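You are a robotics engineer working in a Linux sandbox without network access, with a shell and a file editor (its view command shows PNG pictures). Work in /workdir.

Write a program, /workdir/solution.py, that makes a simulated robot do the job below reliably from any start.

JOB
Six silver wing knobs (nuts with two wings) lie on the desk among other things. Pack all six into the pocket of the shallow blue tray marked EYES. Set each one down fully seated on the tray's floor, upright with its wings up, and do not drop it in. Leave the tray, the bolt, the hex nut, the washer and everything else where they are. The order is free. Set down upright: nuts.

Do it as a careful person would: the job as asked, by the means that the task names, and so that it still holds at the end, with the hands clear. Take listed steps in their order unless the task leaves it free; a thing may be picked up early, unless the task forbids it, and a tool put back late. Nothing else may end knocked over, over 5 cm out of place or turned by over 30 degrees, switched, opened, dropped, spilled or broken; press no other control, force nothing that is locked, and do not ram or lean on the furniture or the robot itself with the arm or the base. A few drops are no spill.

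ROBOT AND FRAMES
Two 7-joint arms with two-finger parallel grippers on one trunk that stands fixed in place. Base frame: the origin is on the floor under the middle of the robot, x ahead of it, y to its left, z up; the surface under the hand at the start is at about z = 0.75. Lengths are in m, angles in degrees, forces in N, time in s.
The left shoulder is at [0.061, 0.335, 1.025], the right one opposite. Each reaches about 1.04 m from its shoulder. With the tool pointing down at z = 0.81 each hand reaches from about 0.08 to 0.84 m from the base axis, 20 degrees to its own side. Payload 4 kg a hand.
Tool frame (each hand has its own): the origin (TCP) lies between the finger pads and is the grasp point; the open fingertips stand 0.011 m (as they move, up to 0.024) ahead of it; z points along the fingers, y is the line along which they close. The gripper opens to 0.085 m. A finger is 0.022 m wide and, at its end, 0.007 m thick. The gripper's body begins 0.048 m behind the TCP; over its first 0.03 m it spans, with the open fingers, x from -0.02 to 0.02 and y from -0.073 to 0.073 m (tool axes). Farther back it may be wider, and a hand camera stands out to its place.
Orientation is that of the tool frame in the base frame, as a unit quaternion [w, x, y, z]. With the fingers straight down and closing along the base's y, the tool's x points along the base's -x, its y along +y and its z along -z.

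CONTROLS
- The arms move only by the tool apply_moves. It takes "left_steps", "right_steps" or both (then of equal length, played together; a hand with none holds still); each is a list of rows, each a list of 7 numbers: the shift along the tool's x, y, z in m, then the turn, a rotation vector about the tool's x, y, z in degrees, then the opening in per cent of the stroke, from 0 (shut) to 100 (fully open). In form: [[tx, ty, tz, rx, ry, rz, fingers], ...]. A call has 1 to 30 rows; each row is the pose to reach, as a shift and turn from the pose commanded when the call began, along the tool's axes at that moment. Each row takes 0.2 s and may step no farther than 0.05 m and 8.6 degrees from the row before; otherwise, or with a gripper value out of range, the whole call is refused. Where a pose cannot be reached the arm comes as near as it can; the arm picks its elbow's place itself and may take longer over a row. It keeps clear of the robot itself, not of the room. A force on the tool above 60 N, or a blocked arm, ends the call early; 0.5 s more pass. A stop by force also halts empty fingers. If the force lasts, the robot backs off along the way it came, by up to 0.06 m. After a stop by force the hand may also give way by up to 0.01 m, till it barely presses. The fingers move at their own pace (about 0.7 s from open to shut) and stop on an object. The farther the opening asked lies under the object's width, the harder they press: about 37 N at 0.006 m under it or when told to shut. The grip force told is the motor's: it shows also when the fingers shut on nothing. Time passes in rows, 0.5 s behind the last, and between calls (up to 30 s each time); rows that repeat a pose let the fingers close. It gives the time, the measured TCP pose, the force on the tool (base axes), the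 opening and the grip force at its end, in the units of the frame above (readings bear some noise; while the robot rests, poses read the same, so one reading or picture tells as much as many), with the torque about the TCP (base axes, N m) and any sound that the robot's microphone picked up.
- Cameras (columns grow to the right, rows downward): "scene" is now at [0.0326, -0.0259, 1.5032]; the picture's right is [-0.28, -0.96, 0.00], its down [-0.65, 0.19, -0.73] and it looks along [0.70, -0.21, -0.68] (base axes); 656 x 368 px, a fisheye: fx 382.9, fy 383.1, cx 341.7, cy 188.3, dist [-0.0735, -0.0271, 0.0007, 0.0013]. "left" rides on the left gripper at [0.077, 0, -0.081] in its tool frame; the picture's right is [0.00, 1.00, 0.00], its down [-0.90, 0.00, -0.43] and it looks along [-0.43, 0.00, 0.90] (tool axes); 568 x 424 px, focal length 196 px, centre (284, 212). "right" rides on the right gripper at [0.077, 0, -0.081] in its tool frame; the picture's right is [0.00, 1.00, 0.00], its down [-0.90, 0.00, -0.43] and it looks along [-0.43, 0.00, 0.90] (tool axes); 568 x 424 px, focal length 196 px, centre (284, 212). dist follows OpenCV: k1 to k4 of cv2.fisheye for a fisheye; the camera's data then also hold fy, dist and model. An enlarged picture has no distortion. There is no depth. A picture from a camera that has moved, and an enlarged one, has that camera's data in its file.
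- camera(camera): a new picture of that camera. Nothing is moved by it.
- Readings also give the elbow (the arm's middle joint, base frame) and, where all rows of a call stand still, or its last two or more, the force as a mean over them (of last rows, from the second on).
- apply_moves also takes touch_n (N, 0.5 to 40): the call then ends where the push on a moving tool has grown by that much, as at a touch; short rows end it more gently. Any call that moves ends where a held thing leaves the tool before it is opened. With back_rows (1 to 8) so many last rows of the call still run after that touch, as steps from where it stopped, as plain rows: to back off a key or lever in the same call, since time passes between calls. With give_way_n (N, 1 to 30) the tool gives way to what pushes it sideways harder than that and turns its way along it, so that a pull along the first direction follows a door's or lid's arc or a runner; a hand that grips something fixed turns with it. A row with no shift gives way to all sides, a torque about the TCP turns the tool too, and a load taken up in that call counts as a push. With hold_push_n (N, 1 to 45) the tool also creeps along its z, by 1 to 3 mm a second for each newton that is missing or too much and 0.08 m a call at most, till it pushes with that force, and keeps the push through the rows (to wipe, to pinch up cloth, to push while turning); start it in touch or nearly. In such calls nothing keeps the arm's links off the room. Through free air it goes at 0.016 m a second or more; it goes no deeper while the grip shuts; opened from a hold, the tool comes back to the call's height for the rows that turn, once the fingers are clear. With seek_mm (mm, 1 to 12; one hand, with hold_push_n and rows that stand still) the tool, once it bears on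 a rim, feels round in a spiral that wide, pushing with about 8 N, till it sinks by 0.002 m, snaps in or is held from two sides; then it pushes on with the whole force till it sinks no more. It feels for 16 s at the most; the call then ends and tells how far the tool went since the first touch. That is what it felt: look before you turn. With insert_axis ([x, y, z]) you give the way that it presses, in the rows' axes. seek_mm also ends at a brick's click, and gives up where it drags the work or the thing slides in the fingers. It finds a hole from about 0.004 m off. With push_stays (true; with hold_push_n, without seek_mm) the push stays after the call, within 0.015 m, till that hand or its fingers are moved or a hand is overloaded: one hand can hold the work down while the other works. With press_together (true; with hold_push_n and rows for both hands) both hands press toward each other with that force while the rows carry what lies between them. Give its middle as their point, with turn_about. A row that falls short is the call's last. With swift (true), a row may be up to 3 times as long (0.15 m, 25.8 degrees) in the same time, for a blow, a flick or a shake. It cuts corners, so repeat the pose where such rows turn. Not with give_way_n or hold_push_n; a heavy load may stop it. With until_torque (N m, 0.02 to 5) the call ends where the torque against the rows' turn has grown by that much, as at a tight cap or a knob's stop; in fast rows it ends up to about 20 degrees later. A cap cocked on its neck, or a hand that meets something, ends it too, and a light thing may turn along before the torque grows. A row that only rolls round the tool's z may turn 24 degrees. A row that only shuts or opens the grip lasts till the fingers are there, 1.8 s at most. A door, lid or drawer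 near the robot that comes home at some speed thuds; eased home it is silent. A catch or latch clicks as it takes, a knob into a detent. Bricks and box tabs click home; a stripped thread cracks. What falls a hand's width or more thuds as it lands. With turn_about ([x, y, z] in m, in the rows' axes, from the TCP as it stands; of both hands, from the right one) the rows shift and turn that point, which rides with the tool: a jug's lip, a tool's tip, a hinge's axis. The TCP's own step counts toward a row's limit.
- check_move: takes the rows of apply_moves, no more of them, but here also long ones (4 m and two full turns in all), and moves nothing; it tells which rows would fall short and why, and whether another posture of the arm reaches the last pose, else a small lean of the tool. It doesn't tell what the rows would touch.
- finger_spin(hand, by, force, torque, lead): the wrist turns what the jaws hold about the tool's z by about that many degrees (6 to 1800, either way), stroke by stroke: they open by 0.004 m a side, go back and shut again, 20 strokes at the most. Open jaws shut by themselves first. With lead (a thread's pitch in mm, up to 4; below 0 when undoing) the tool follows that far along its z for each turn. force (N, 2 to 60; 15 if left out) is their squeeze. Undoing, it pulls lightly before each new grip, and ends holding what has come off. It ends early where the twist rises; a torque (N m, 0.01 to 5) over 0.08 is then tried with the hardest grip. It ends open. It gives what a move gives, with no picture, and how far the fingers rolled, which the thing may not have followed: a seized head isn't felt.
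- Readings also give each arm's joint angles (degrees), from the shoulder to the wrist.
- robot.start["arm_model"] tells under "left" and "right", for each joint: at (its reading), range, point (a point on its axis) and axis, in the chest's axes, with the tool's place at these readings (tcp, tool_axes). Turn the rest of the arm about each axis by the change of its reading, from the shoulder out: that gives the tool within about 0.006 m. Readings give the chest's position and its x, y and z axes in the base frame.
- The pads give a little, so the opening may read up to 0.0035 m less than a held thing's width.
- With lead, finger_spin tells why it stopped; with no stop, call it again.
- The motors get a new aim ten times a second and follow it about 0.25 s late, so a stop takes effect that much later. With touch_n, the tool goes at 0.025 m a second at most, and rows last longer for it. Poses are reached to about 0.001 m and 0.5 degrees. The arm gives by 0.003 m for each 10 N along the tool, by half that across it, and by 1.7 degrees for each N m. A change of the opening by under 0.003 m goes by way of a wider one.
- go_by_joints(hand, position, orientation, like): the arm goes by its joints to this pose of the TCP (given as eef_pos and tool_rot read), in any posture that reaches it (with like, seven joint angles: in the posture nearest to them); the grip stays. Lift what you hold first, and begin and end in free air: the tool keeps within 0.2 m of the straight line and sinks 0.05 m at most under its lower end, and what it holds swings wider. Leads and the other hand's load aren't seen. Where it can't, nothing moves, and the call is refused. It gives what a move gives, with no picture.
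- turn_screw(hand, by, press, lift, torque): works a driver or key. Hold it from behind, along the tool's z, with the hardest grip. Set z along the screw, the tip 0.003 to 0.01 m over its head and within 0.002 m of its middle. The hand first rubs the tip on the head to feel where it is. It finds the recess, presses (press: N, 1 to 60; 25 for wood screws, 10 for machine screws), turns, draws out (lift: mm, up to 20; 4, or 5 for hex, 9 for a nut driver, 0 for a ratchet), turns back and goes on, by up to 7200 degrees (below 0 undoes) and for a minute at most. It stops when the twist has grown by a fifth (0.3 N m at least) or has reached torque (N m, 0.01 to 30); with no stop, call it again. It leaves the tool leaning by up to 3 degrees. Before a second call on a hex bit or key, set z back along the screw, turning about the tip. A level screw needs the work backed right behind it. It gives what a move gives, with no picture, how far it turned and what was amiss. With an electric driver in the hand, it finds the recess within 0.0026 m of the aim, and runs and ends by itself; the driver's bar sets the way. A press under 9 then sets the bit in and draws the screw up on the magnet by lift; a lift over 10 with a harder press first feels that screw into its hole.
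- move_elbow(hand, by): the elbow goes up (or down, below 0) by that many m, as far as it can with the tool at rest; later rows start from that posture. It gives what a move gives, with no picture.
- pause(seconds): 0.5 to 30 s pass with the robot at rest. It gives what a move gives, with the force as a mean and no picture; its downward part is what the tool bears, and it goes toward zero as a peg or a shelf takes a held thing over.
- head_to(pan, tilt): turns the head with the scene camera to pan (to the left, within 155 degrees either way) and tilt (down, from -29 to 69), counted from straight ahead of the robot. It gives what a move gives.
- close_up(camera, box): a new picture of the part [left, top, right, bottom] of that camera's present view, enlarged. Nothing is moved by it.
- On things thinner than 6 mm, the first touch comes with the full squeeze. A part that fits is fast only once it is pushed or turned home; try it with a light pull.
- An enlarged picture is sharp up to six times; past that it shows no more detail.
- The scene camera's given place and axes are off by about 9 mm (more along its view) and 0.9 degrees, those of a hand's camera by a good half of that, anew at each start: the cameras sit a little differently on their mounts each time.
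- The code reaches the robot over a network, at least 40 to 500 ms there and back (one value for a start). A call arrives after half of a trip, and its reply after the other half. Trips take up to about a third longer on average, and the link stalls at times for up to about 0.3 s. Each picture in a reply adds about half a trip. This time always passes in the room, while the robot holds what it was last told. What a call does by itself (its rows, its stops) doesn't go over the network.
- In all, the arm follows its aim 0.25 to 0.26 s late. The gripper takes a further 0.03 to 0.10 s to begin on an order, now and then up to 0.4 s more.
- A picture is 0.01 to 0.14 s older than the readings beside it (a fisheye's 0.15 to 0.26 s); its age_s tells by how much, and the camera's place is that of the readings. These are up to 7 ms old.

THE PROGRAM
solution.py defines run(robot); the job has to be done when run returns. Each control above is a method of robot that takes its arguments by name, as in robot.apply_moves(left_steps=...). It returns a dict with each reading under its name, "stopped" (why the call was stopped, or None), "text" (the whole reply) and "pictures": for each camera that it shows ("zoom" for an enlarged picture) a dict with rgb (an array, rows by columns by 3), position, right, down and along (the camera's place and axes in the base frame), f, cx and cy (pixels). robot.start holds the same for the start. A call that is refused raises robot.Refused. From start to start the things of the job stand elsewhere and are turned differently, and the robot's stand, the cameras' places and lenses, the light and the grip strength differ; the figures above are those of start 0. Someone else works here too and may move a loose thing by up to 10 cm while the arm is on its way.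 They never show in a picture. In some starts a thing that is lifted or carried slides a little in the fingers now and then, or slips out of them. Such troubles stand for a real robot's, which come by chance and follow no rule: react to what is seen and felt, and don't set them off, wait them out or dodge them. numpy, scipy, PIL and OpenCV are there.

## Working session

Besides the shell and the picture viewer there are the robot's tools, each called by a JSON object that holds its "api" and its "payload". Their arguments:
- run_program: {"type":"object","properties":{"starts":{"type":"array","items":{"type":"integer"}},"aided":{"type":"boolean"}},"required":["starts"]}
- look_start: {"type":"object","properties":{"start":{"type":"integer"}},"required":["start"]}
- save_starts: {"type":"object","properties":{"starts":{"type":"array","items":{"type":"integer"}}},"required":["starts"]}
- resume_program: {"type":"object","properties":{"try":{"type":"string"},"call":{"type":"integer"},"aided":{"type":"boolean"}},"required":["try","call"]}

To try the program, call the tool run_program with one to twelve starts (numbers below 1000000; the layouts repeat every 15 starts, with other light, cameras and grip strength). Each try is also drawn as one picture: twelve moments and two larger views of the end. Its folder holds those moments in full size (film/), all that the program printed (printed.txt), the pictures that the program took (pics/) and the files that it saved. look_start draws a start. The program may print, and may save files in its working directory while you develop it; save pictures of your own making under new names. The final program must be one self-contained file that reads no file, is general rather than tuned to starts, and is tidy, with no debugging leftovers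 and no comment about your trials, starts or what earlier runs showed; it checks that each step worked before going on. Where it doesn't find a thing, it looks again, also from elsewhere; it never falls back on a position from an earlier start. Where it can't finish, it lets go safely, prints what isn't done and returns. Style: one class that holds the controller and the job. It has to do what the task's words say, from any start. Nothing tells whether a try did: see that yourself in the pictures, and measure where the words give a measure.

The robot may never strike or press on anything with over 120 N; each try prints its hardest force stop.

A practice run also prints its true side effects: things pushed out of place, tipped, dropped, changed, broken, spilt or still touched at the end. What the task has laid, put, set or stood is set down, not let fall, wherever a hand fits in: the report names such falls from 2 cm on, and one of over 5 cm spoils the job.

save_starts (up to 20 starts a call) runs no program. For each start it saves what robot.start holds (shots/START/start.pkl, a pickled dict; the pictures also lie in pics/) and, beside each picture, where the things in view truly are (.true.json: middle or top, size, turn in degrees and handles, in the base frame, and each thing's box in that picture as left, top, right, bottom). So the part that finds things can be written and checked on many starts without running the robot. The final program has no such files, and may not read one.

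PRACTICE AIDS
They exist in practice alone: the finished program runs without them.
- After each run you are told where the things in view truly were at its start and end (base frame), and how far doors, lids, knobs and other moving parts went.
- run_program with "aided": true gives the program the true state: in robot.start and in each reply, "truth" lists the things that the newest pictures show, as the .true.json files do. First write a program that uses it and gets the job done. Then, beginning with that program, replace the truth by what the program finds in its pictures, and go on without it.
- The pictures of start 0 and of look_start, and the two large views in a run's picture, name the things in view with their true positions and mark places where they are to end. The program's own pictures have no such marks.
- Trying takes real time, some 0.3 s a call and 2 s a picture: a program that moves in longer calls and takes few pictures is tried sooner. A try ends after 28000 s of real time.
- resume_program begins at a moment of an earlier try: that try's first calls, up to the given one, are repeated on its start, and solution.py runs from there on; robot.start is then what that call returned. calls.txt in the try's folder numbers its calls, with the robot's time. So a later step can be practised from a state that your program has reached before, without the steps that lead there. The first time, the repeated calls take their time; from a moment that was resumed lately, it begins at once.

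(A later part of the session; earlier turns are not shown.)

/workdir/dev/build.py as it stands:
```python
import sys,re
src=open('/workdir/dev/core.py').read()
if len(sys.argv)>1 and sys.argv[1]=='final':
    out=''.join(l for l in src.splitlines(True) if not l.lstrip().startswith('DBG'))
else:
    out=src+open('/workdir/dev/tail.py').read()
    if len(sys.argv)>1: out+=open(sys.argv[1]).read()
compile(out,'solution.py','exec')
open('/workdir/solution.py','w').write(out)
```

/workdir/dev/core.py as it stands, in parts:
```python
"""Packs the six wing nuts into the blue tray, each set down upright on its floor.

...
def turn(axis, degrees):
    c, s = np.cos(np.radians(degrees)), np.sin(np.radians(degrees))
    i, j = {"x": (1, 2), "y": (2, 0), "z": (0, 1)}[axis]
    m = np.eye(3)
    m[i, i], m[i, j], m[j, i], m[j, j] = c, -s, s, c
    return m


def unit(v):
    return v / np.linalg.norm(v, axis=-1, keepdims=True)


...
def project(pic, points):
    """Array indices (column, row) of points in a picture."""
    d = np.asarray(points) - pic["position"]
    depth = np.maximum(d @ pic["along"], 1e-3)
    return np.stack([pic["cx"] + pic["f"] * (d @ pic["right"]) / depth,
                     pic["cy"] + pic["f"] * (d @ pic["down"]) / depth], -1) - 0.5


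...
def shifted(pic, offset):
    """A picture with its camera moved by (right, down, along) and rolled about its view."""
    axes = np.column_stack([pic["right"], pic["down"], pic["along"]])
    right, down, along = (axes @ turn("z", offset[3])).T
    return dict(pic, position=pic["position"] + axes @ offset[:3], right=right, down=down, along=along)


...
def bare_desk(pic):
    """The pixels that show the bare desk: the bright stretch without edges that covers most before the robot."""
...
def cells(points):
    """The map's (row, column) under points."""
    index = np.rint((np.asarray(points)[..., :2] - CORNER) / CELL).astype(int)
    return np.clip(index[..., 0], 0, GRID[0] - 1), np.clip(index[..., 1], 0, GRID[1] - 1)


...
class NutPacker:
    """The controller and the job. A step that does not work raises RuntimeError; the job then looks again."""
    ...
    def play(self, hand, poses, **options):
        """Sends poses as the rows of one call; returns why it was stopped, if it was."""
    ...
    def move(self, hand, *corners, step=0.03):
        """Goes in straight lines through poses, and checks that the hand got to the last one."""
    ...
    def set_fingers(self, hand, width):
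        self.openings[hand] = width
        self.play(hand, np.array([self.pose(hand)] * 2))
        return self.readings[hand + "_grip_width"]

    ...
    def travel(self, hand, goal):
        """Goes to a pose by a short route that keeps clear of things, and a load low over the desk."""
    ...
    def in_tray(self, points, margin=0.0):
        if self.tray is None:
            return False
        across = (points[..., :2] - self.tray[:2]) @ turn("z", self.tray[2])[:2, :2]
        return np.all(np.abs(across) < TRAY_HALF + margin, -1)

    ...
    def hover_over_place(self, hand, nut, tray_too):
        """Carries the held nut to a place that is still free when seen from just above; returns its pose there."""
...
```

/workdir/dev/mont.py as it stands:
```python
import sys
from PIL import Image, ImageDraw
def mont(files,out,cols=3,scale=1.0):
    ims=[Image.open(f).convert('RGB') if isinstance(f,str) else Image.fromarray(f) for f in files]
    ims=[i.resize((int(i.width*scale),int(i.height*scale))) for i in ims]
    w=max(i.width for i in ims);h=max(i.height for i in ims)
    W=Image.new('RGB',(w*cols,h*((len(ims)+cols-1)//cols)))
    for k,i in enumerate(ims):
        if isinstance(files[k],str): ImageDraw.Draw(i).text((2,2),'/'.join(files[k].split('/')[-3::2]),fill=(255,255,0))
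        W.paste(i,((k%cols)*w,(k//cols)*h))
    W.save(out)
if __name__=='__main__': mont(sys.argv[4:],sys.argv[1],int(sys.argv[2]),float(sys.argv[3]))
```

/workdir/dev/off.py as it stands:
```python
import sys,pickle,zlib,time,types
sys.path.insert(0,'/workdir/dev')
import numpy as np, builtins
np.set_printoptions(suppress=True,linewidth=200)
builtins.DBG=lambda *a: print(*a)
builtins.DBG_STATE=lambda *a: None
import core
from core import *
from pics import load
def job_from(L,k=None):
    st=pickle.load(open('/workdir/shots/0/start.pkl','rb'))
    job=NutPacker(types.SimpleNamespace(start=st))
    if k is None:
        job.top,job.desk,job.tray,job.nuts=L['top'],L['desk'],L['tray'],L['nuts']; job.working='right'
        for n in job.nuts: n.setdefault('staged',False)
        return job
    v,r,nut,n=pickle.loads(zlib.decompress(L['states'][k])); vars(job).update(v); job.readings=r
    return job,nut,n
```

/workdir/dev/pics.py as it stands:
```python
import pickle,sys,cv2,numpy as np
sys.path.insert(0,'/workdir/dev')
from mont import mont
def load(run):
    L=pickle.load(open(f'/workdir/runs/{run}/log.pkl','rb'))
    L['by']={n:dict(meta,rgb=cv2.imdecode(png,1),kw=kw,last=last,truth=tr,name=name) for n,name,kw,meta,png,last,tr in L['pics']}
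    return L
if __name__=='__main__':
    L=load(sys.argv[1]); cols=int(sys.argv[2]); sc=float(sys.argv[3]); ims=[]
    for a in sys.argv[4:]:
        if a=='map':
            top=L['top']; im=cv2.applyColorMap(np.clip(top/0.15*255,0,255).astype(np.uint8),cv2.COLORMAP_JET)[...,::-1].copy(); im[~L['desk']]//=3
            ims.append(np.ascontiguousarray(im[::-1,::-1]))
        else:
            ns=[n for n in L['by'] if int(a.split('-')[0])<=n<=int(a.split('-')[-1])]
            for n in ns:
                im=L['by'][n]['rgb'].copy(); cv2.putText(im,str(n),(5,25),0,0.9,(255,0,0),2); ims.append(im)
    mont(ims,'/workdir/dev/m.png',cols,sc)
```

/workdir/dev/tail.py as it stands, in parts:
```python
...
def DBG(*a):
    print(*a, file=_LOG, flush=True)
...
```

```bash
cd /workdir/runs; for r in 008_*; do echo "$r $(grep -h 'set down' $r/dbg.txt | awk '{printf "%s%s ", $3*1000, ($4=="True"?"":"!")}') | $(tail -1 $r/dbg.txt) | cal $(grep -h calibrate $r/dbg.txt | awk '{printf "%s ", $NF}')"; done; grep -h SOUND 008_*/dbg.txt | cut -c1-150 | sort | uniq -c | sort -rn | head; grep -h "^#.*apply_moves" 008_*/dbg.txt | sed 's/.*e=\[[^]]*\] *//' | sed 's/[0-9.]\+/N/g' | sort | uniq -c | sort -rn | head
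```

```text
008_start31 -0.4 0 0.3 0.5 -0.3 0.4  | real 880 cpu 136 | cal 0.9 0.89 
008_start32 0.3 0.4 0.4 0.5 -0.4 0.7 1.3  | real 924 cpu 135 | cal 0.92 0.88 
008_start33 0 0.4 -0.1 0.7 0.2 0.1  | real 900 cpu 146 | cal 0.92 0.92 
008_start34 -0.9 0.4 -0.3 0 0.5 0.4  | real 831 cpu 129 | cal 0.91 0.9 
008_start35 0.9 1 -0.4 1 2.4  | real 771 cpu 121 | cal 0.91 0.86 
008_start36 -0.1 -0.7 0.4 0.1 1.1 0.1  | real 1023 cpu 183 | cal 0.91 0.88 
008_start37 -0.1 0 0.1 0.2 0.3 -0.5  | real 970 cpu 175 | cal 0.89 0.87 
008_start38 -0.2 1.2 0.4 0.1 1 1.1 -0.9 0.3 1  | real 1028 cpu 149 | cal 0.87 0.92 
008_start39 -0.5 -0.7 -0.2 0 -0.2 0.1  | real 814 cpu 119 | cal 0.84 0.8 
008_start41 1 0.2 0 -0.1 -0.4 1.3 0.3 0.5  | real 1039 cpu 153 | cal 0.94 0.92 
008_start43 -0.1 0.2 0.6 1.3 0.9 -1  | real 987 cpu 173 | cal 0.91 0.9 
008_start44 0.7 -0.1 0.5 0.1 -0.9 0.3  | real 827 cpu 131 | cal 0.91 0.86 
   1342 
     63 stopped in row N (right hand): the force on the tool changed by as much as was asked; the commanded pose now lies on the row's line, as far along as the tool got
     14 stopped in row N (left hand): the force on the tool changed by as much as was asked; the commanded pose now lies on the row's line, as far along as the tool got
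```

```bash
cd /workdir/runs && for r in 008_start31 008_start37 008_start41 008_start43; do echo == $r; grep -E "TROUBLE|plan |set down" $r/dbg.txt | grep -B2 -A2 TROUBLE | cut -c1-200; done
```

```text
== 008_start31
TROUBLE no grip and place suit a nut
  plan [ 0.4015 -0.3428  0.7596] 74 upright right [  0.401  -0.343   0.775 254.475   0.   ] skew 0 -> [  0.573  -0.085   0.779 225.386   0.   ] toll 0.0 pick 0.23 place 0.46
  plan [ 0.4028 -0.3424  0.7596] 72 upright right [  0.403  -0.342   0.775 252.483   0.   ] skew 0 -> [  0.573  -0.085   0.779 225.386   0.   ] toll 0.0 pick 0.09 place 0.46
== 008_start37
TROUBLE no grip and place suit a nut
  plan [ 0.6057 -0.1306  0.7596] 0 upright right [  0.603  -0.131   0.778 179.599  17.   ] skew 0 -> [  0.602   0.019   0.782 271.601  17.   ] toll 0.0 pick 0.15 place 0.48
  plan [ 0.6028 -0.1297  0.7596] 1 upright right [  0.6    -0.13    0.778 181.465  17.   ] skew 0 -> [  0.602   0.019   0.782 271.601  17.   ] toll 0.0 pick 0.15 place 0.48
--
  plan [0.483  0.0625 0.7596] 34 upright right [  0.567   0.018   0.781 276.57   10.   ] skew 17 -> [  0.567   0.018   0.781 276.57   10.   ] toll 0.0 pick 0.00 place 0.25
  set down 0.0001 True
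TROUBLE no grip and place suit a nut
  plan [ 0.4035 -0.1621  0.7596] 87 upright left [ 0.404 -0.162  0.775 87.463  0.   ] skew 0 -> [ 0.564  0.065  0.779 91.522  0.   ] toll 0.0 pick 0.15 place 0.45
  plan [ 0.4051 -0.1617  0.7596] 89 upright left [ 0.405 -0.162  0.775 88.686  0.   ] skew 0 -> [ 0.564  0.065  0.779 91.522  0.   ] toll 0.0 pick 0.00 place 0.45
== 008_start41
  plan [ 0.5075 -0.4076  0.7596] 83 upright right [  0.5    -0.407   0.778 352.966 -31.   ] skew 90 -> [  0.413  -0.196   0.778 330.    -31.   ] toll 1.2 pick 0.86 place 0.58
TROUBLE no grip and place suit a nut
  plan [ 0.5072 -0.407   0.7596] 83 upright right [  0.5    -0.406   0.778 353.262 -31.   ] skew 90 -> [  0.413  -0.196   0.778 330.    -31.   ] toll 1.2 pick 1.01 place 0.58
TROUBLE no grip and place suit a nut
  plan [ 0.5927 -0.2736  0.7596] 55 upright right [  0.591  -0.272   0.78  324.873 -10.   ] skew 90 -> [  0.42   -0.197   0.78  270.    -10.   ] toll 1.2 pick 0.97 place 0.58
  plan [ 0.5962 -0.275   0.7596] 56 upright right [  0.594  -0.274   0.78  326.01  -10.   ] skew 90 -> [  0.42   -0.197   0.78  270.    -10.   ] toll 1.2 pick 0.85 place 0.42
--
  plan [0.443  0.0374 0.7596] 4 upright left [ 0.639 -0.101  0.782 74.78  17.   ] skew 0 -> [ 0.639 -0.101  0.782 74.673 17.   ] toll 0.0 pick 0.00 place 0.16
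  set down 0.0013 True
TROUBLE no grip and place suit a nut
  plan [ 0.5068 -0.4072  0.7596] 83 upright right [  0.499  -0.406   0.778 173.213  31.   ] skew 90 -> [  0.427  -0.204   0.778 330.     31.   ] toll 1.2 pick 1.09 place 0.51
  plan [ 0.5062 -0.4052  0.7596] 83 upright right [  0.499  -0.404   0.778 173.138  31.   ] skew 90 -> [  0.427  -0.204   0.778 330.     31.   ] toll 1.2 pick 0.72 place 0.51
== 008_start43
TROUBLE no grip and place suit a nut
  plan [ 0.5501 -0.3433  0.7596] 106 upright right [  0.548  -0.34    0.778 123.176  24.   ] skew 17 -> [  0.711   0.012   0.782 183.568  24.   ] toll 0.0 pick 1.07 place 0.52
  plan [ 0.5487 -0.3405  0.7596] 103 upright right [  0.546  -0.335   0.778 120.443  31.   ] skew 17 -> [  0.71    0.012   0.782 183.568  31.   ] toll 0.0 pick 0.65 place 0.54
--
  plan [ 0.5833 -0.0989  0.7596] 76 upright right [  0.672  -0.023   0.779 178.449   0.   ] skew 0 -> [  0.671  -0.022   0.779 178.358   0.   ] toll 0.0 pick 0.00 place 0.15
  set down 0.0002 True
TROUBLE no grip and place suit a nut
  plan [ 0.4501 -0.258   0.7596] 34 upright right [  0.45   -0.258   0.775 213.523   0.   ] skew 0 -> [  0.673   0.013   0.779 178.398   0.   ] toll 0.0 pick 0.05 place 0.54
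  plan [ 0.45   -0.2569  0.7596] 31 upright right [  0.45   -0.257   0.775 210.847   0.   ] skew 0 -> [  0.673   0.013   0.779 178.398   0.   ] toll 0.0 pick 0.05 place 0.54
```

```bash
cd /workdir/dev && cat > t12.py <<'EOF'
from off import *
from mont import mont
import builtins
builtins.DBG=lambda *a:None
def crop(job,nut,label,R=75):
    im=cv2.applyColorMap(np.clip(job.top/0.2*255,0,255).astype(np.uint8),cv2.COLORMAP_JET)[...,::-1].copy(); im[~job.desk]//=3
    for n in job.nuts:
        c=(n['centre'][:2]-(0.15,-0.7))/0.002; d=9.5*np.array([np.cos(np.radians(n['yaw'])),np.sin(np.radians(n['yaw']))])
        cv2.line(im,tuple((c-d)[::-1].astype(int).tolist()),tuple((c+d)[::-1].astype(int).tolist()),(255,255,255),1)
    i,j=cells(nut['centre']); im=cv2.resize(np.ascontiguousarray(im[max(i-R,0):i+R,j-R:j+R][::-1,::-1]),(300,300),interpolation=cv2.INTER_NEAREST); cv2.putText(im,label,(5,290),0,0.5,(255,255,255),1); return im
if __name__=='__main__':
  ims=[]
  for run in sys.argv[1:]:
    L=load(run); txt=open(f'../runs/{run}/dbg.txt').read().splitlines()
    bad=[];last=0
    for l in txt:
        if l.startswith('#'): last=int(l[1:].split()[0])
        if l.startswith('TROUBLE no grip'): bad.append(last)
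    for k in range(len(L['states'])):
        job,nut,n=job_from(L,k)
        if n in bad and (k+1==len(L['states']) or job_from(L,k+1)[2]!=n): ims.append(crop(job,nut,f'{run} k{k} #{n}'))
  mont(ims,'m.png',5,1)
EOF
python t12.py 008_start31 008_start37 008_start41 008_start43 008_start35
```

```text
(no output)
```

View /workdir/dev/m.png

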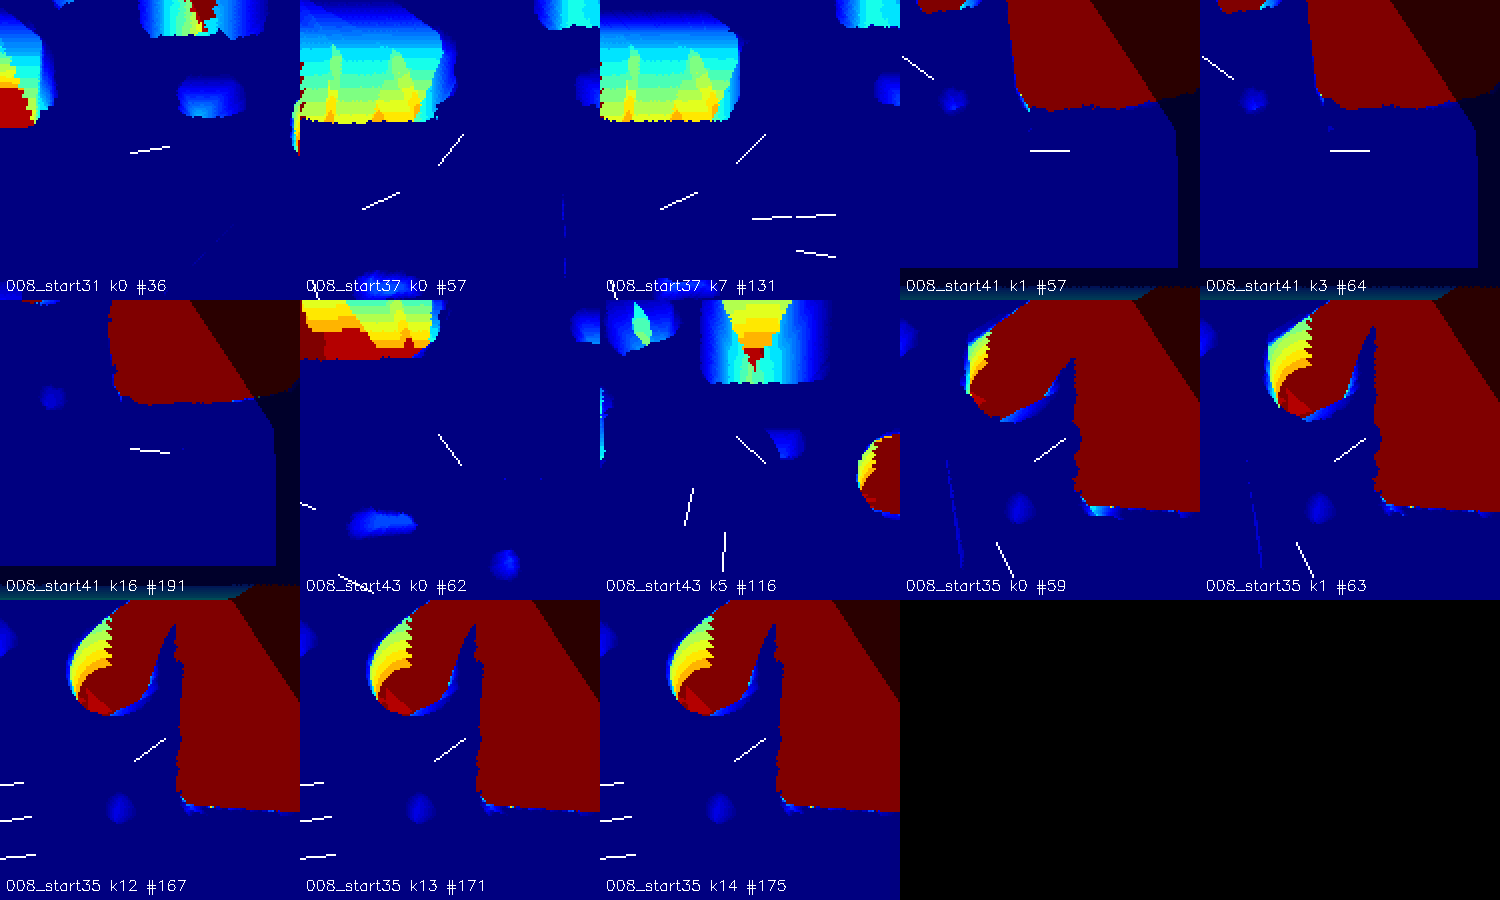

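```bash
cd /workdir/dev && cat > t13.py <<'EOF'
from off import *
from mont import mont
import re,glob,os
rows=[];ims=[]
for d in sorted(glob.glob('../runs/008_*')):
    run=os.path.basename(d); L=None; last=0
    for l in open(d+'/dbg.txt'):
        if l.startswith('#'): last=int(l[1:].split()[0])
        if l.strip().startswith('fit'):
            f=eval(l[l.index('[(') :])
            if L is None: L=load(run)
            p=L['by'][last]; b=max(f,key=lambda x:x[3])
            T=[t for t in p['truth'] if t['name']=='wing nut']
            dd=min([np.hypot(*(np.array(t['centre'][:2])-b[1])) for t in T]+[1])
            rows.append((run,last,b[0],b[3],b[4],dd,np.linalg.norm(p['position']-(*b[1],0.76)),f))
            if dd>0.01 and b[3]>0.42 or dd<0.01 and (b[3]<0.52 or b[0]=='l'):
                im=cv2.resize(p['rgb'],(240,180)); cv2.putText(im,f'{run[-2:]}#{last} {b[0]} {b[3]} {b[4]} {"T" if dd<0.01 else "F"}',(3,15),0,0.5,(255,0,0),1); ims.append(im)
R=np.array([(r[2]=='u',r[3],r[4],r[5],r[6]) for r in rows],float)
T=R[R[:,3]<0.01];F=R[R[:,3]>=0.01]
print('true',len(T),'lying',(T[:,0]==0).sum(),np.percentile(T[:,1],[0,1,5,25,50,100]),np.percentile(T[:,2],[0,1,5,25,50]))
print('false',len(F),np.percentile(F[:,1],[50,75,90,95,100]))
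print(len(ims)); mont(ims[:42],'m.png',7,1)
EOF
python t13.py
```

```text
true 306 lying 0 [0.5  0.55 0.58 0.66 0.72 0.92] [0.29   0.3005 0.3725 0.5    0.64  ]
false 471 [0.33 0.38 0.41 0.45 0.53]
38
```

View /workdir/dev/m.png

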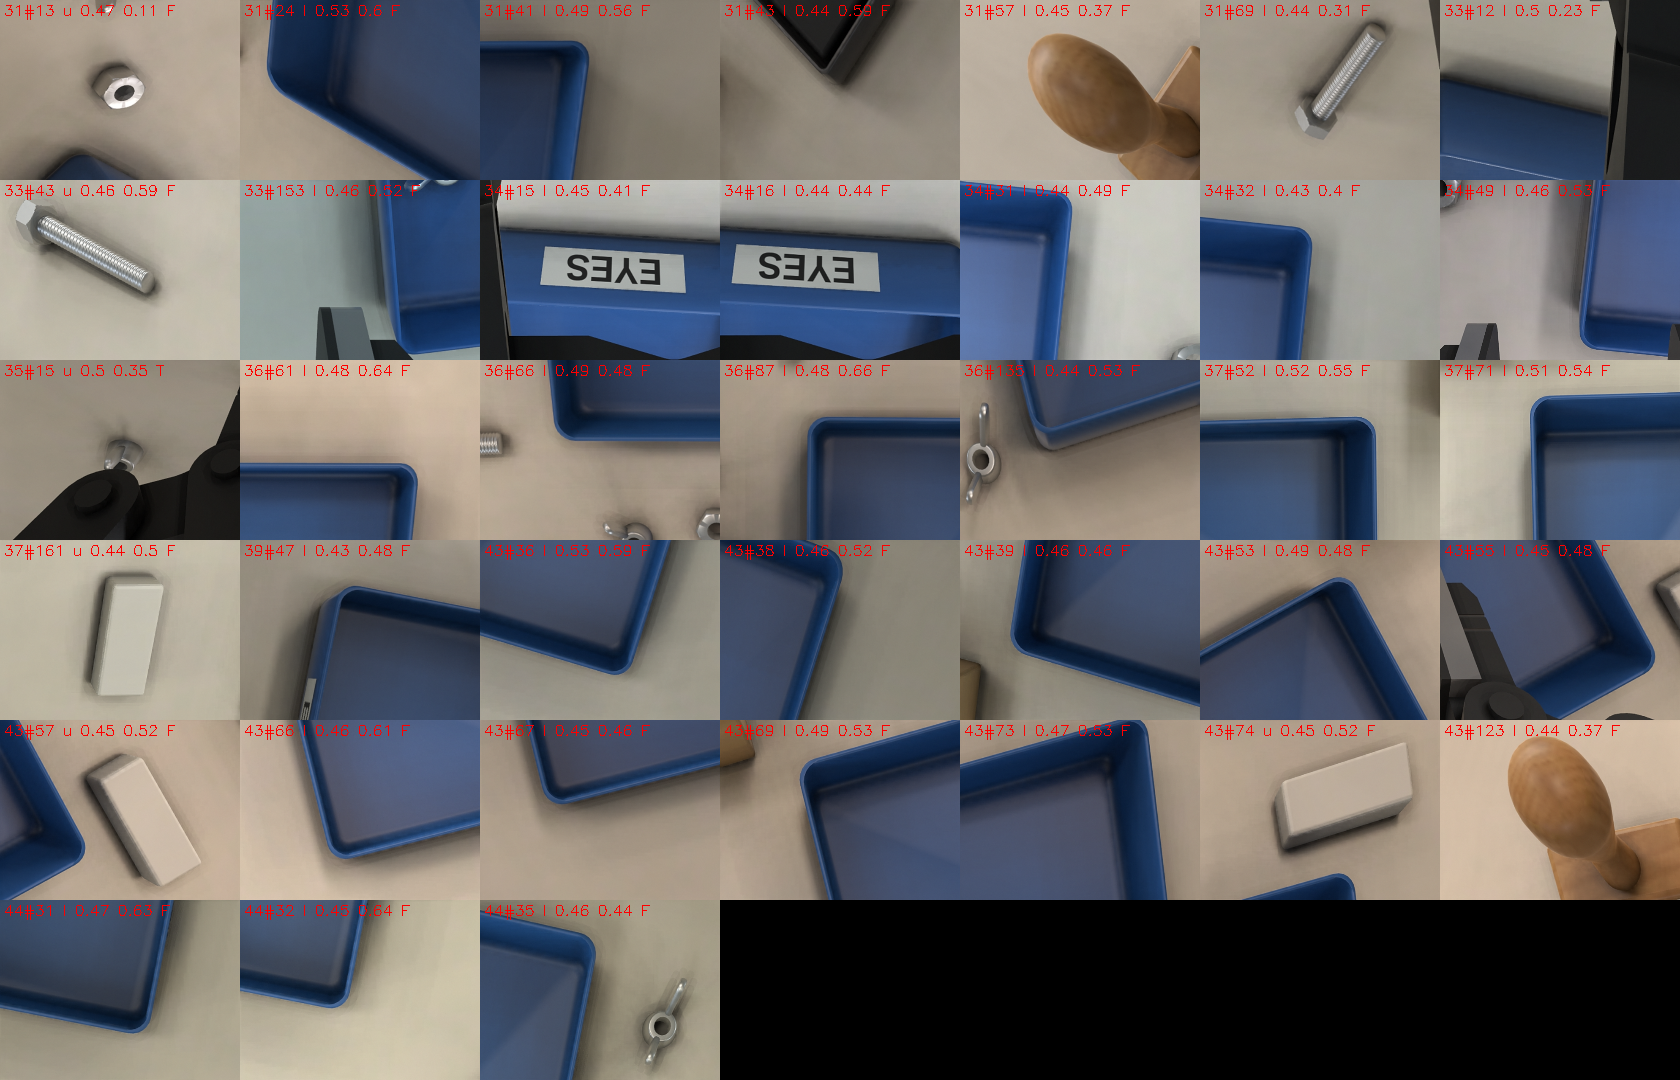

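```bash
cd /workdir/dev && cat > t14.py <<'EOF'
from off import *
import glob,os
for d in sorted(glob.glob('../runs/'+sys.argv[1]+'_*')):
    run=os.path.basename(d); L=load(run); out=[]
    for n,p in L['by'].items():
        if p['name']!='camera': continue
        h=p['kw']['camera']; w=p['last'][h+'_grip_width']
        if p['last'][h+'_grip_force']<10: continue
        pos=np.array(p['last'][h+'_eef_pos']); R=Rotation.from_quat(np.roll(p['last'][h+'_tool_rot'],-1)).as_matrix()
        T=[t for t in p['truth'] if t['name']=='wing nut' and np.linalg.norm(t['centre']-pos)<0.04]
        tilt=np.degrees(np.arctan2(R[2,0],-R[2,2]))
        if not T: out.append('#%d ?'%n); continue
        c=np.array(T[0]['centre'])-pos
        yaw=np.degrees(np.arctan2(-R[0,1],R[1,1])); c=turn('z',-yaw)@c
        out.append('[t%d w%.1f %d,%d,%d T%d]'%(round(tilt),w*1000,*np.round(c*1000),T[0]['tilt']))
    print(run[-2:],*out)
EOF
python t14.py 008; grep -h "stopped\|left the" ../runs/008_*/calls.txt | sed 's/[0-9.]\+/N/g' | cut -c1-120| sort | uniq -c | sort -rn | head -5
```

```text
31 [t0 w12.5 0,0,-15 T0] [t-24 w12.6 2,0,-18 T1] [t0 w12.5 0,-1,-16 T0] [t0 w12.2 -2,0,-16 T0] [t-17 w12.4 2,0,-18 T0] [t-24 w12.2 3,0,-18 T1]
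32 [t1 w12.8 -1,0,-17 T1] [t0 w12.8 -1,0,-16 T1] [t0 w12.4 0,0,-16 T1] [t0 w12.5 0,0,-16 T1] [t0 w12.4 0,0,-16 T0] [t0 w12.3 -2,0,-15 T0] [t0 w12.0 -2,0,-17 T0] [t10 w12.1 -3,0,-19 T0]
33 [t0 w12.3 -2,1,-16 T1] [t-10 w12.1 1,0,-18 T1] [t0 w12.4 0,0,-16 T0] [t0 w12.2 0,-1,-17 T1] [t0 w12.5 -1,0,-16 T0] [t0 w12.4 -2,0,-16 T0]
34 [t0 w12.3 -1,0,-15 T0] [t0 w12.3 -1,0,-17 T0] [t0 w12.7 -1,0,-15 T0] [t0 w12.6 -1,0,-16 T0] [t17 w12.4 -3,0,-19 T1] [t17 w12.0 -4,0,-19 T0]
35 [t0 w12.2 -1,0,-17 T1] [t0 w12.7 -1,-1,-17 T0] [t0 w12.5 -2,0,-15 T1] [t0 w12.2 -1,-1,-16 T1] [t10 w12.4 -2,0,-20 T0]
36 [t0 w12.4 -1,0,-15 T0] [t0 w12.4 -2,0,-15 T0] [t0 w12.5 -1,0,-16 T0] [t0 w12.4 -2,0,-16 T1] [t0 w12.5 -2,0,-17 T1] [t10 w12.5 -1,1,-17 T1]
37 [t17 w12.6 -4,0,-18 T0] [t0 w12.6 -1,0,-16 T0] [t10 w14.0 -2,0,-18 T0] [t0 w12.5 0,0,-16 T0] [t0 w12.5 -2,0,-16 T0] [t0 w12.4 0,0,-15 T0]
38 [t-24 w12.1 5,0,-18 T0] [t0 w37.6 0,0,-22 T0] [t0 w12.4 1,0,-16 T1] [t0 w37.7 2,0,-21 T1] [t0 w12.6 2,0,-17 T0] [t-24 w37.6 6,0,-20 T0] [t0 w12.5 1,0,-14 T0] [t0 w12.3 0,0,-16 T0] [t0 w12.2 -1,0,-17 T0]
39 [t10 w13.9 -2,0,-17 T1] [t0 w12.4 1,0,-15 T0] [t10 w12.7 -1,-1,-17 T1] [t0 w12.6 -1,0,-16 T0] [t-17 w12.2 1,0,-17 T0] [t-10 w12.3 0,0,-18 T1]
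41 [t-10 w37.7 1,0,-22 T0] [t0 w12.5 -1,1,-16 T1] [t0 w12.3 -1,0,-15 T0] [t-17 w12.3 5,0,-17 T0] [t17 w14.3 -1,0,-17 T0] [t17 w12.3 -3,-1,-19 T0] [t31 w37.5 -10,0,-19 T1] [t0 w12.4 -2,0,-16 T0]
43 [t31 w14.0 -7,0,-18 T1] [t0 w12.5 -2,0,-16 T1] [t0 w12.4 -1,0,-16 T0] [t10 w12.3 -5,0,-19 T0] [t17 w12.3 -5,1,-19 T1] [t17 w12.5 -4,0,-18 T0]
44 [t0 w12.3 0,0,-16 T1] [t0 w12.4 0,0,-15 T0] [t0 w12.4 1,0,-17 T0] [t0 w12.4 0,0,-16 T0] [t10 w14.0 -2,0,-17 T0] [t-17 w12.6 3,0,-19 T1]
```

```bash
cd /workdir/dev && cat > drop.py <<'EOF'

# ---- dev only: let nuts fall on purpose, to practise the recovery
_place = NutPacker.place
def _dropping(self, hand, nut):
    k = self.drops = getattr(self, "drops", -1) + 1
    rng = np.random.default_rng(k + int(1e5 * abs(self.tray[0])))
    if nut["rest"] != "upright" or self.grip["width"] > 0.03 or getattr(self, "done", 0) >= 6 or (k % 3 == 2):
        return _place(self, hand, nut)
    self.done = getattr(self, "done", 0) + 1
    mode = ["desk tilt", "tray tilt", "rim", "desk move", "tray move", "tray tilt"][self.done - 1]
    pose = self.hover_over_place(hand, nut, not mode.startswith("desk"))
    p = self.pose(hand)
    if mode == "rim":
        out = unit(p[:2] - self.tray[:2])
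        while self.in_tray(p, -0.002): p[:2] += 0.002 * out
        self.move(hand, p)
    if mode.endswith("tilt"):
        p[4] = 40; p[2] += 0.004
        self.travel(hand, p)
    rows = np.array([p + np.r_[unit(rng.normal(size=2)) * 0, 0, 0, 0]] * 4)
    if mode.endswith("move"):
        way = np.r_[unit(self.tray[:2] - p[:2]) * 0.014, 0, 0, 0]
        rows = np.array([p + way * i for i in range(1, 5)])
    self.openings[hand] = 0.035
    self.play(hand, rows)
    self.set_fingers(hand, 0)
    DBG("DROP", mode)
    raise RuntimeError("dropped " + mode)
NutPacker.place = _dropping
EOF
python build.py drop.py
```

```text
(no output)
```

{"api": "run_program", "payload": {"starts": [30,32,34,39], "aided": true}}

```text
start 30: the program ran to its end; ended at 1085 s after 451 calls; force stops 0; side effects: wing nut tipped; picture: runs/009_start30/film.png
truly, at the start (base frame, m): wing nut middle [0.624, 0.194, 0.76], turned 164.0 degrees; eye tray middle [0.619, -0.095, 0.766], turned -69.0 degrees; wing nut middle [0.663, 0.066, 0.76], turned 85.0 degrees; wing nut middle [0.405, -0.022, 0.76], turned -81.0 degrees; wing nut middle [0.511, -0.149, 0.76], turned -78.0 degrees; wing nut middle [0.45, -0.289, 0.76], turned 108.0 degrees; wing nut middle [0.42, -0.342, 0.76], turned 64.0 degrees; vision computer power button middle [0.563, -0.448, 0.977], slid to -0.0 (shut 0.0, open 0.002); bolt middle [0.53, 0.1, 0.759], turned -90.0 degrees; nut middle [0.49, -0.025, 0.754], turned -90.0 degrees; washer middle [0.56, -0.26, 0.751], turned -90.0 degrees; vision computer middle [0.752, -0.41, 0.934], turned -90.0 degrees; pen pot middle [0.7, -0.25, 0.799], turned -90.0 degrees; brass screw eye middle [0.75, 0.09, 0.804], turned -90.0 degrees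; brass screw eye middle [0.75, 0.15, 0.804], turned -90.0 degrees; brass screw eye middle [0.75, 0.21, 0.804], turned -90.0 degrees
truly, at the end (base frame, m): wing nut middle [0.625, -0.08, 0.764], turned 108.0 degrees; eye tray middle [0.618, -0.095, 0.766], turned -68.0 degrees; wing nut middle [0.653, -0.122, 0.764], turned -2.0 degrees; wing nut middle [0.44, -0.18, 0.76], turned -90.0 degrees; wing nut middle [0.626, -0.052, 0.764], turned -158.0 degrees; wing nut middle [0.62, -0.109, 0.76], turned -171.0 degrees; wing nut middle [0.584, -0.069, 0.764], turned 22.0 degrees; capture button middle [0.375, 0.63, 0.784], slid to -0.0 (shut 0.0, open 0.002); vision computer middle [0.752, -0.41, 0.934], turned -90.0 degrees; pen pot middle [0.7, -0.25, 0.799], turned -90.0 degrees
truly, parts that move: vision computer power button slides from 0 (shut) to 2 (open) mm: -0 at the start, -0 to -0 on the way, -0 at the end; capture button slides from 0 (shut) to 2 (open) mm: -0 at the start, -0 to -0 on the way, -0 at the end
Looking again, as the fingers did not close on the nut as they should
Looking again, as dropped desk tilt
Looking again, as dropped tray tilt
Looking again, as no grip and place suit a nut
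Looking again, as no grip and place suit a nut
Looking again, as dropped rim
Looking again, as dropped desk move
Looking again, as dropped tray move
Looking again, as the left hand finds no clear way
Looking again, as no grip and place suit a nut
Looking again, as no grip and place suit a nut
Looking again, as no grip and place suit a nut
Not done: 2 of the six wing nuts are not set down in the tray.

start 32: the program ran to its end; ended at 1591 s after 668 calls; force stops 0; side effects: spare wing nut tipped; spare wing nut was dropped, not set down; picture: runs/009_start32/film.png
truly, at the start (base frame, m): wing nut middle [0.646, 0.203, 0.76], turned 125.0 degrees; eye tray middle [0.667, -0.051, 0.766], turned -26.0 degrees; wing nut middle [0.534, 0.063, 0.76], turned 117.0 degrees; wing nut middle [0.562, -0.191, 0.76], turned 29.0 degrees; wing nut middle [0.457, 0.141, 0.76], turned -77.0 degrees; wing nut middle [0.462, -0.1, 0.76], turned 84.0 degrees; wing nut middle [0.493, -0.383, 0.76], turned -13.0 degrees; washer middle [0.61, -0.26, 0.751], turned -90.0 degrees; pen pot middle [0.75, -0.25, 0.799], turned -90.0 degrees; bolt middle [0.58, 0.1, 0.759], turned -90.0 degrees; vision computer middle [0.802, -0.41, 0.934], turned -90.0 degrees; nut middle [0.54, -0.025, 0.754], turned -90.0 degrees; eraser middle [0.78, -0.12, 0.756], turned -90.0 degrees; brass screw eye middle [0.8, 0.15, 0.804], turned -90.0 degrees; brass screw eye middle [0.8, 0.21, 0.804], turned -90.0 degrees; brass screw eye middle [0.8, 0.09, 0.804], turned -90.0 degrees
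truly, at the end (base frame, m): wing nut middle [0.621, -0.057, 0.764], turned 40.0 degrees; eye tray middle [0.667, -0.051, 0.766], turned -26.0 degrees; wing nut middle [0.501, 0.06, 0.76], turned 120.0 degrees; wing nut middle [0.643, -0.023, 0.759], turned 33.0 degrees; wing nut middle [0.58, -0.141, 0.76], turned -89.0 degrees; wing nut middle [0.5, -0.161, 0.76], turned 60.0 degrees; wing nut middle [0.711, -0.047, 0.764], turned 64.0 degrees; capture button middle [0.425, 0.63, 0.784], slid to -0.0 (shut 0.0, open 0.002); vision computer middle [0.802, -0.41, 0.934], turned -90.0 degrees
truly, parts that move: capture button slides from 0 (shut) to 2 (open) mm: -0 at the start, -0 to -0 on the way, -0 at the end; vision computer power button slides from 0 (shut) to 2 (open) mm: -0 at the start, -0 to -0 on the way, -0 at the end
Looking again, as dropped desk tilt
Looking again, as the fingers did not close on the nut as they should
Looking again, as dropped tray tilt
Looking again, as no grip and place suit a nut
Looking again, as no grip and place suit a nut
Looking again, as dropped rim
Looking again, as dropped desk move
Looking again, as dropped tray move
Looking again, as dropped tray tilt
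Looking again, as no grip and place suit a nut
Looking again, as no grip and place suit a nut
Looking again, as no grip and place suit a nut
Looking again, as a nut is no longer where it was seen
Not done: 4 of the six wing nuts are not set down in the tray.

start 34: the program ran to its end; ended at 1780 s after 1305 calls; force stops 0; side effects: wing nut tipped; spare wing nut tipped; spare wing nut tipped; picture: runs/009_start34/film.png
truly, at the start (base frame, m): wing nut middle [0.466, 0.191, 0.76], turned 86.0 degrees; eye tray middle [0.626, 0.041, 0.766], turned -171.0 degrees; wing nut middle [0.524, 0.231, 0.76], turned -16.0 degrees; wing nut middle [0.437, 0.131, 0.76], turned -154.0 degrees; wing nut middle [0.515, -0.138, 0.76], turned -98.0 degrees; wing nut middle [0.436, -0.234, 0.76], turned -43.0 degrees; wing nut middle [0.461, -0.1, 0.76], turned 59.0 degrees; bolt middle [0.53, 0.15, 0.759], turned -90.0 degrees; nut middle [0.49, 0.025, 0.754], turned -90.0 degrees; brass screw eye middle [0.75, 0.2, 0.804], turned -90.0 degrees; brass screw eye middle [0.75, 0.14, 0.804], turned -90.0 degrees; brass screw eye middle [0.75, 0.26, 0.804], turned -90.0 degrees; test block middle [0.75, 0.2, 0.772], turned -90.0 degrees; vision computer power button middle [0.563, -0.398, 0.977], slid to -0.0 (shut 0.0, open 0.002); washer middle [0.56, -0.21, 0.751], turned -90.0 degrees; pen pot middle [0.7, -0.2, 0.799], turned -90.0 degrees
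truly, at the end (base frame, m): wing nut middle [0.579, 0.066, 0.76], turned 154.0 degrees; eye tray middle [0.631, 0.043, 0.766], turned -170.0 degrees; wing nut middle [0.599, 0.045, 0.765], turned -87.0 degrees; wing nut middle [0.636, 0.024, 0.764], turned -83.0 degrees; wing nut middle [0.662, 0.075, 0.764], turned -125.0 degrees; wing nut middle [0.627, 0.066, 0.764], turned -80.0 degrees; wing nut middle [0.657, 0.017, 0.759], turned 155.0 degrees; capture button middle [0.375, 0.68, 0.784], slid to -0.0 (shut 0.0, open 0.002); vision computer middle [0.752, -0.36, 0.934], turned -90.0 degrees; bolt middle [0.53, 0.15, 0.759], turned -90.0 degrees
truly, parts that move: vision computer power button slides from 0 (shut) to 2 (open) mm: -0 at the start, -0 to -0 on the way, -0 at the end; capture button slides from 0 (shut) to 2 (open) mm: -0 at the start, -0 to -0 on the way, -0 at the end
Looking again, as the right hand did not get where it was sent: stopped in row 6 (right hand): the arm was blocked; the commanded pose is now the measured one
Looking again, as dropped tray tilt
Looking again, as no grip and place suit a nut
Looking again, as no grip and place suit a nut
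Looking again, as dropped rim
Looking again, as no grip and place suit a nut
Looking again, as a nut is no longer where it was seen
Looking again, as dropped desk move
Looking again, as no grip and place suit a nut
Looking again, as dropped tray move
Looking again, as dropped tray tilt
Looking again, as a nut is no longer where it was seen
Looking again, as no grip and place suit a nut
Looking again, as no grip and place suit a nut
Looking again, as no grip and place suit a nut
Looking again, as no grip and place suit a nut
Looking again, as a nut is no longer where it was seen
Looking again, as no grip and place suit a nut
Looking again, as a nut is no longer where it was seen
Looking again, as no grip and place suit a nut
Looking again, as no grip and place suit a nut
Looking again, as no grip and place suit a nut
Looking again, as no grip and place suit a nut
Looking again, as the fingers met something before they were round the nut
Looking again, as no grip and place suit a nut
Looking again, as no grip and place suit a nut
Looking again, as no grip and place suit a nut
Looking again, as a nut is no longer where it was seen
Looking again, as a nut is no longer where it was seen
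Looking again, as no grip and place suit a nut
Not done: 5 of the six wing nuts are not set down in the tray.

start 39: the program ran to its end; ended at 1010 s after 557 calls; force stops 0; side effects: none; picture: runs/009_start39/film.png
truly, at the start (base frame, m): wing nut middle [0.57, 0.287, 0.76], turned 53.0 degrees; eye tray middle [0.644, 0.064, 0.766], turned -86.0 degrees; wing nut middle [0.42, 0.145, 0.76], turned 45.0 degrees; wing nut middle [0.512, -0.021, 0.76], turned -126.0 degrees; wing nut middle [0.46, -0.104, 0.76], turned -143.0 degrees; wing nut middle [0.453, -0.319, 0.76], turned -36.0 degrees; wing nut middle [0.565, -0.085, 0.76], turned -8.0 degrees; washer middle [0.56, -0.21, 0.751], turned -90.0 degrees; pen pot middle [0.7, -0.2, 0.799], turned -90.0 degrees; vision computer middle [0.752, -0.36, 0.934], turned -90.0 degrees; bolt middle [0.53, 0.15, 0.759], turned -90.0 degrees; brass screw eye middle [0.75, 0.26, 0.804], turned -90.0 degrees; brass screw eye middle [0.75, 0.2, 0.804], turned -90.0 degrees; brass screw eye middle [0.75, 0.14, 0.804], turned -90.0 degrees; eraser middle [0.73, -0.07, 0.756], turned -90.0 degrees; test block middle [0.75, 0.2, 0.772], turned -90.0 degrees
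truly, at the end (base frame, m): wing nut middle [0.669, 0.067, 0.764], turned -176.0 degrees; eye tray middle [0.644, 0.064, 0.766], turned -86.0 degrees; wing nut middle [0.637, 0.102, 0.764], turned -155.0 degrees; wing nut middle [0.623, 0.063, 0.764], turned -176.0 degrees; wing nut middle [0.67, 0.104, 0.764], turned -176.0 degrees; capture button middle [0.375, 0.68, 0.784], slid to -0.0 (shut 0.0, open 0.002); vision computer middle [0.752, -0.36, 0.934], turned -90.0 degrees; washer middle [0.56, -0.21, 0.751], turned -90.0 degrees; bolt middle [0.53, 0.15, 0.759], turned -90.0 degrees
truly, parts that move: capture button slides from 0 (shut) to 2 (open) mm: -0 at the start, -0 to -0 on the way, -0 at the end; vision computer power button slides from 0 (shut) to 2 (open) mm: -0 at the start, -0 to -0 on the way, -0 at the end
Looking again, as dropped desk tilt
Looking again, as dropped tray tilt
Looking again, as dropped rim
Looking again, as a nut is no longer where it was seen
Looking again, as dropped desk move
Looking again, as dropped tray move
Looking again, as no grip and place suit a nut
Looking again, as dropped tray tilt
Looking again, as no grip and place suit a nut
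Looking again, as no grip and place suit a nut
Looking again, as no grip and place suit a nut
Looking again, as no grip and place suit a nut
Looking again, as no grip and place suit a nut
Not done: 1 of the six wing nuts are not set down in the tray.
```

```bash
cd /workdir/runs && for r in 009_start30 009_start39; do echo == $r; grep -E "^DROP|TRUTH|TROUBLE|plan .*lying|set down" $r/dbg.txt | grep -v "TROUBLE dropped" | awk '/TRUTH/{gsub(/\x27wing nut\x27, /,""); if (d>0) print substr($0,1,170); d=0; next} /DROP/{d=1} /set down/{d=0} {print substr($0,1,190)}' | uniq -c | cut -c5- | head -50; done; grep -B6 "blocked" 009_start34/dbg.txt | head -12 | cut -c1-220
```

```text
== 009_start30
  1 TROUBLE the fingers did not close on the nut as they should
  1 DROP desk tilt
  1         TRUTH (0.45, -0.289, 0.76, 108, 1)
  1 DROP tray tilt
  2 TROUBLE no grip and place suit a nut
  1         TRUTH (0.51, -0.149, 0.76, -79, 1)
  1   set down 0.0009 True
  1 DROP rim
  1         TRUTH ('eye tray', 0.618, -0.095, 0.766, -68, 0) (0.626, -0.052, 0.764, -158, 0) (0.62, -0.109, 0.76, -171, 90) (0.449, -0.145, 0.791, 59, 1)
  1 DROP desk move
  1         TRUTH (0.524, -0.138, 0.801, 60, 0)
  1   set down -0.0003 True
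  1 DROP tray move
  1         TRUTH (0.625, 0.194, 0.76, 163, 1)
  1   set down 0.0007 True
  1   set down 0.0003 True
  1 TROUBLE the left hand finds no clear way
  1   set down 0.0003 True
  1   set down 0.0011 True
  2 TROUBLE no grip and place suit a nut
  1   set down 0.0014 True
  1   set down 0.0001 True
  1   set down 0.0002 True
  1   set down 0.0007 True
  1 TROUBLE no grip and place suit a nut
== 009_start39
  1 DROP desk tilt
  1         TRUTH (0.46, -0.104, 0.76, -142, 0)
  1 DROP tray tilt
  1         TRUTH (0.658, 0.041, 0.764, 173, 0)
  1   set down 0.0009 True
  1 DROP rim
  1         TRUTH (0.565, -0.086, 0.791, -8, 0)
  1   plan [ 0.4581 -0.1732  0.7552] 174 lying left [ 0.46  -0.156  0.773 84.113 52.   ] skew -90 -> [  0.425  -0.129   0.779  30.    -38.   ] toll 1.2 pick 1.43 place 0.35
  1 TROUBLE a nut is no longer where it was seen
  1 DROP desk move
  1         TRUTH (0.419, 0.146, 0.76, 45, 0)
  1   set down 0.0004 True
  1 DROP tray move
  1 TROUBLE no grip and place suit a nut
  1         TRUTH (0.622, 0.03, 0.765, -176, 0)
  1 DROP tray tilt
  2 TROUBLE no grip and place suit a nut
  1         TRUTH (0.566, -0.084, 0.76, -8, 0)
  1   set down 0.0002 True
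  1   set down -0.0001 True
  1   plan [ 0.4568 -0.1722  0.7552] 167 lying left [  0.46   -0.16    0.775 257.312 -40.   ] skew 90 -> [ 0.45  -0.103  0.775 60.    50.   ] toll 1.2 pick 1.06 place 0.39
  1   plan [ 0.4587 -0.1729  0.7552] 166 lying left [  0.462  -0.161   0.775 256.176 -40.   ] skew 90 -> [ 0.45  -0.103  0.775 60.    50.   ] toll 1.2 pick 1.01 place 0.39
  1   plan [ 0.4587 -0.1729  0.7552] 166 lying left [  0.462  -0.161   0.775 256.176 -40.   ] skew 90 -> [ 0.45  -0.103  0.775 60.    50.   ] toll 1.2 pick 0.00 place 0.39
  1   plan [ 0.4587 -0.1729  0.7552] 166 lying left [ 0.45  -0.103  0.775 60.    50.   ] skew 90 -> [ 0.45  -0.103  0.775 60.    50.   ] toll 1.2 pick 0.00 place 0.03
  1   set down -0.0015 True
  1   set down 0.0011 True
  3 TROUBLE no grip and place suit a nut
      spots [(0.462, -0.102, 9.7), (0.49, 0.022, 10.4), (0.55, 0.02, 8.5), (0.73, -0.078, 19.7), (0.798, -0.106, 8.6)]
  plan [ 0.5159 -0.1386  0.7596] 82 upright right [  0.56   -0.08    0.775 270.      0.   ] skew 0 -> [  0.56   -0.08    0.775 270.      0.   ] toll 1.2 pick 0.00 place 0.17
   travel right [  0.558  -0.08    0.817 269.838   0.   ] [  0.56   -0.08    0.817 270.      0.   ] straight clear [0.052] [0.052 0.052] 0
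#60 apply_moves right t=114.1 rows=2 p=[0.5601, -0.0803, 0.8171] w=0.0122 F=[-0.2, 0.3, -0.1] j=[27 47  1 80 -1 54 64] e=[ 0.34 -0.2   1.31] 
        TRUTH ('wing nut', 0.56, -0.08, 0.801, -90, 0)
   travel right [  0.56   -0.08    0.817 269.919  -0.   ] [  0.56   -0.08    0.821 269.919  40.   ] straight clear [-0.067] [ 0.052 -0.067] 0
#61 apply_moves right t=115.8 rows=7 p=[0.5595, -0.0772, 0.8204] w=0.0122 F=[0.2, -0.3, 0.4] j=[ -1  47 -22  91 -18  38  91] e=[ 0.37 -0.34  1.31] stopped in row 6 (right hand): the arm was blocked; the commanded pose is
        TRUTH ('wing nut', 0.559, -0.069, 0.806, -89, 28)
TROUBLE the right hand did not get where it was sent: stopped in row 6 (right hand): the arm was blocked; the commanded pose is now the measured one
```

```bash
cd /workdir/dev && cat ../runs/009_*/dbg.txt | grep -o "('wing nut'[^)]*)" | python -c "
import sys,collections
c=collections.Counter()
for l in sys.stdin:
    t=eval(l)
    if t[3]<0.772 and t[5]>5: c[(t[3],t[5])]+=1
print(sorted(c.items()))"
python - <<'EOF'
from off import *
from mont import mont
L=load('008_start35'); ims=[]
ns=[n for n,p in L['by'].items() if p['name']=='camera' and n>50 and np.linalg.norm(p['position'][:2]-(0.6,-0.33))<0.2]
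print(ns)
for n in ns[:8]:
    p=shifted(L['by'][n],L['mounts'][L['by'][n]['kw']['camera']]); b=bare_desk(p)
    u,v=project(p,np.array([0.62,-0.35,0.75])).astype(int); u=np.clip(u,70,498); v=np.clip(v,70,354)
    im=cv2.resize(p['rgb'],None,fx=3,fy=3,interpolation=cv2.INTER_CUBIC); B=cv2.resize(cv2.erode(b,np.ones((3,3),np.uint8)),None,fx=3,fy=3,interpolation=0)
    im[cv2.morphologyEx(B,cv2.MORPH_GRADIENT,np.ones((2,2),np.uint8))>0]=(0,255,0)
    q=(3*project(p,np.array([[0.5645,-0.545,0.75],[0.5645,-0.375,0.75],[0.9,-0.375,0.75]]))+1).astype(np.int32); cv2.polylines(im,[q],False,(255,0,0),1)
    im=np.ascontiguousarray(im[3*(v-70):3*(v+70),3*(u-70):3*(u+70)]); cv2.putText(im,str(n)+str(np.round(p['position'],2)),(5,20),0,0.6,(255,0,0),1); ims.append(im)
mont(ims,'m.png',4,1)
EOF
```

```text
[((0.756, 90), 2), ((0.759, 112), 2), ((0.759, 113), 1), ((0.759, 114), 5), ((0.76, 90), 3), ((0.76, 91), 1), ((0.765, 50), 3), ((0.765, 51), 1), ((0.765, 52), 1), ((0.766, 29), 1)]
[54, 58, 62, 66, 69, 86, 106, 126, 138, 146, 166, 170, 174, 178]
```

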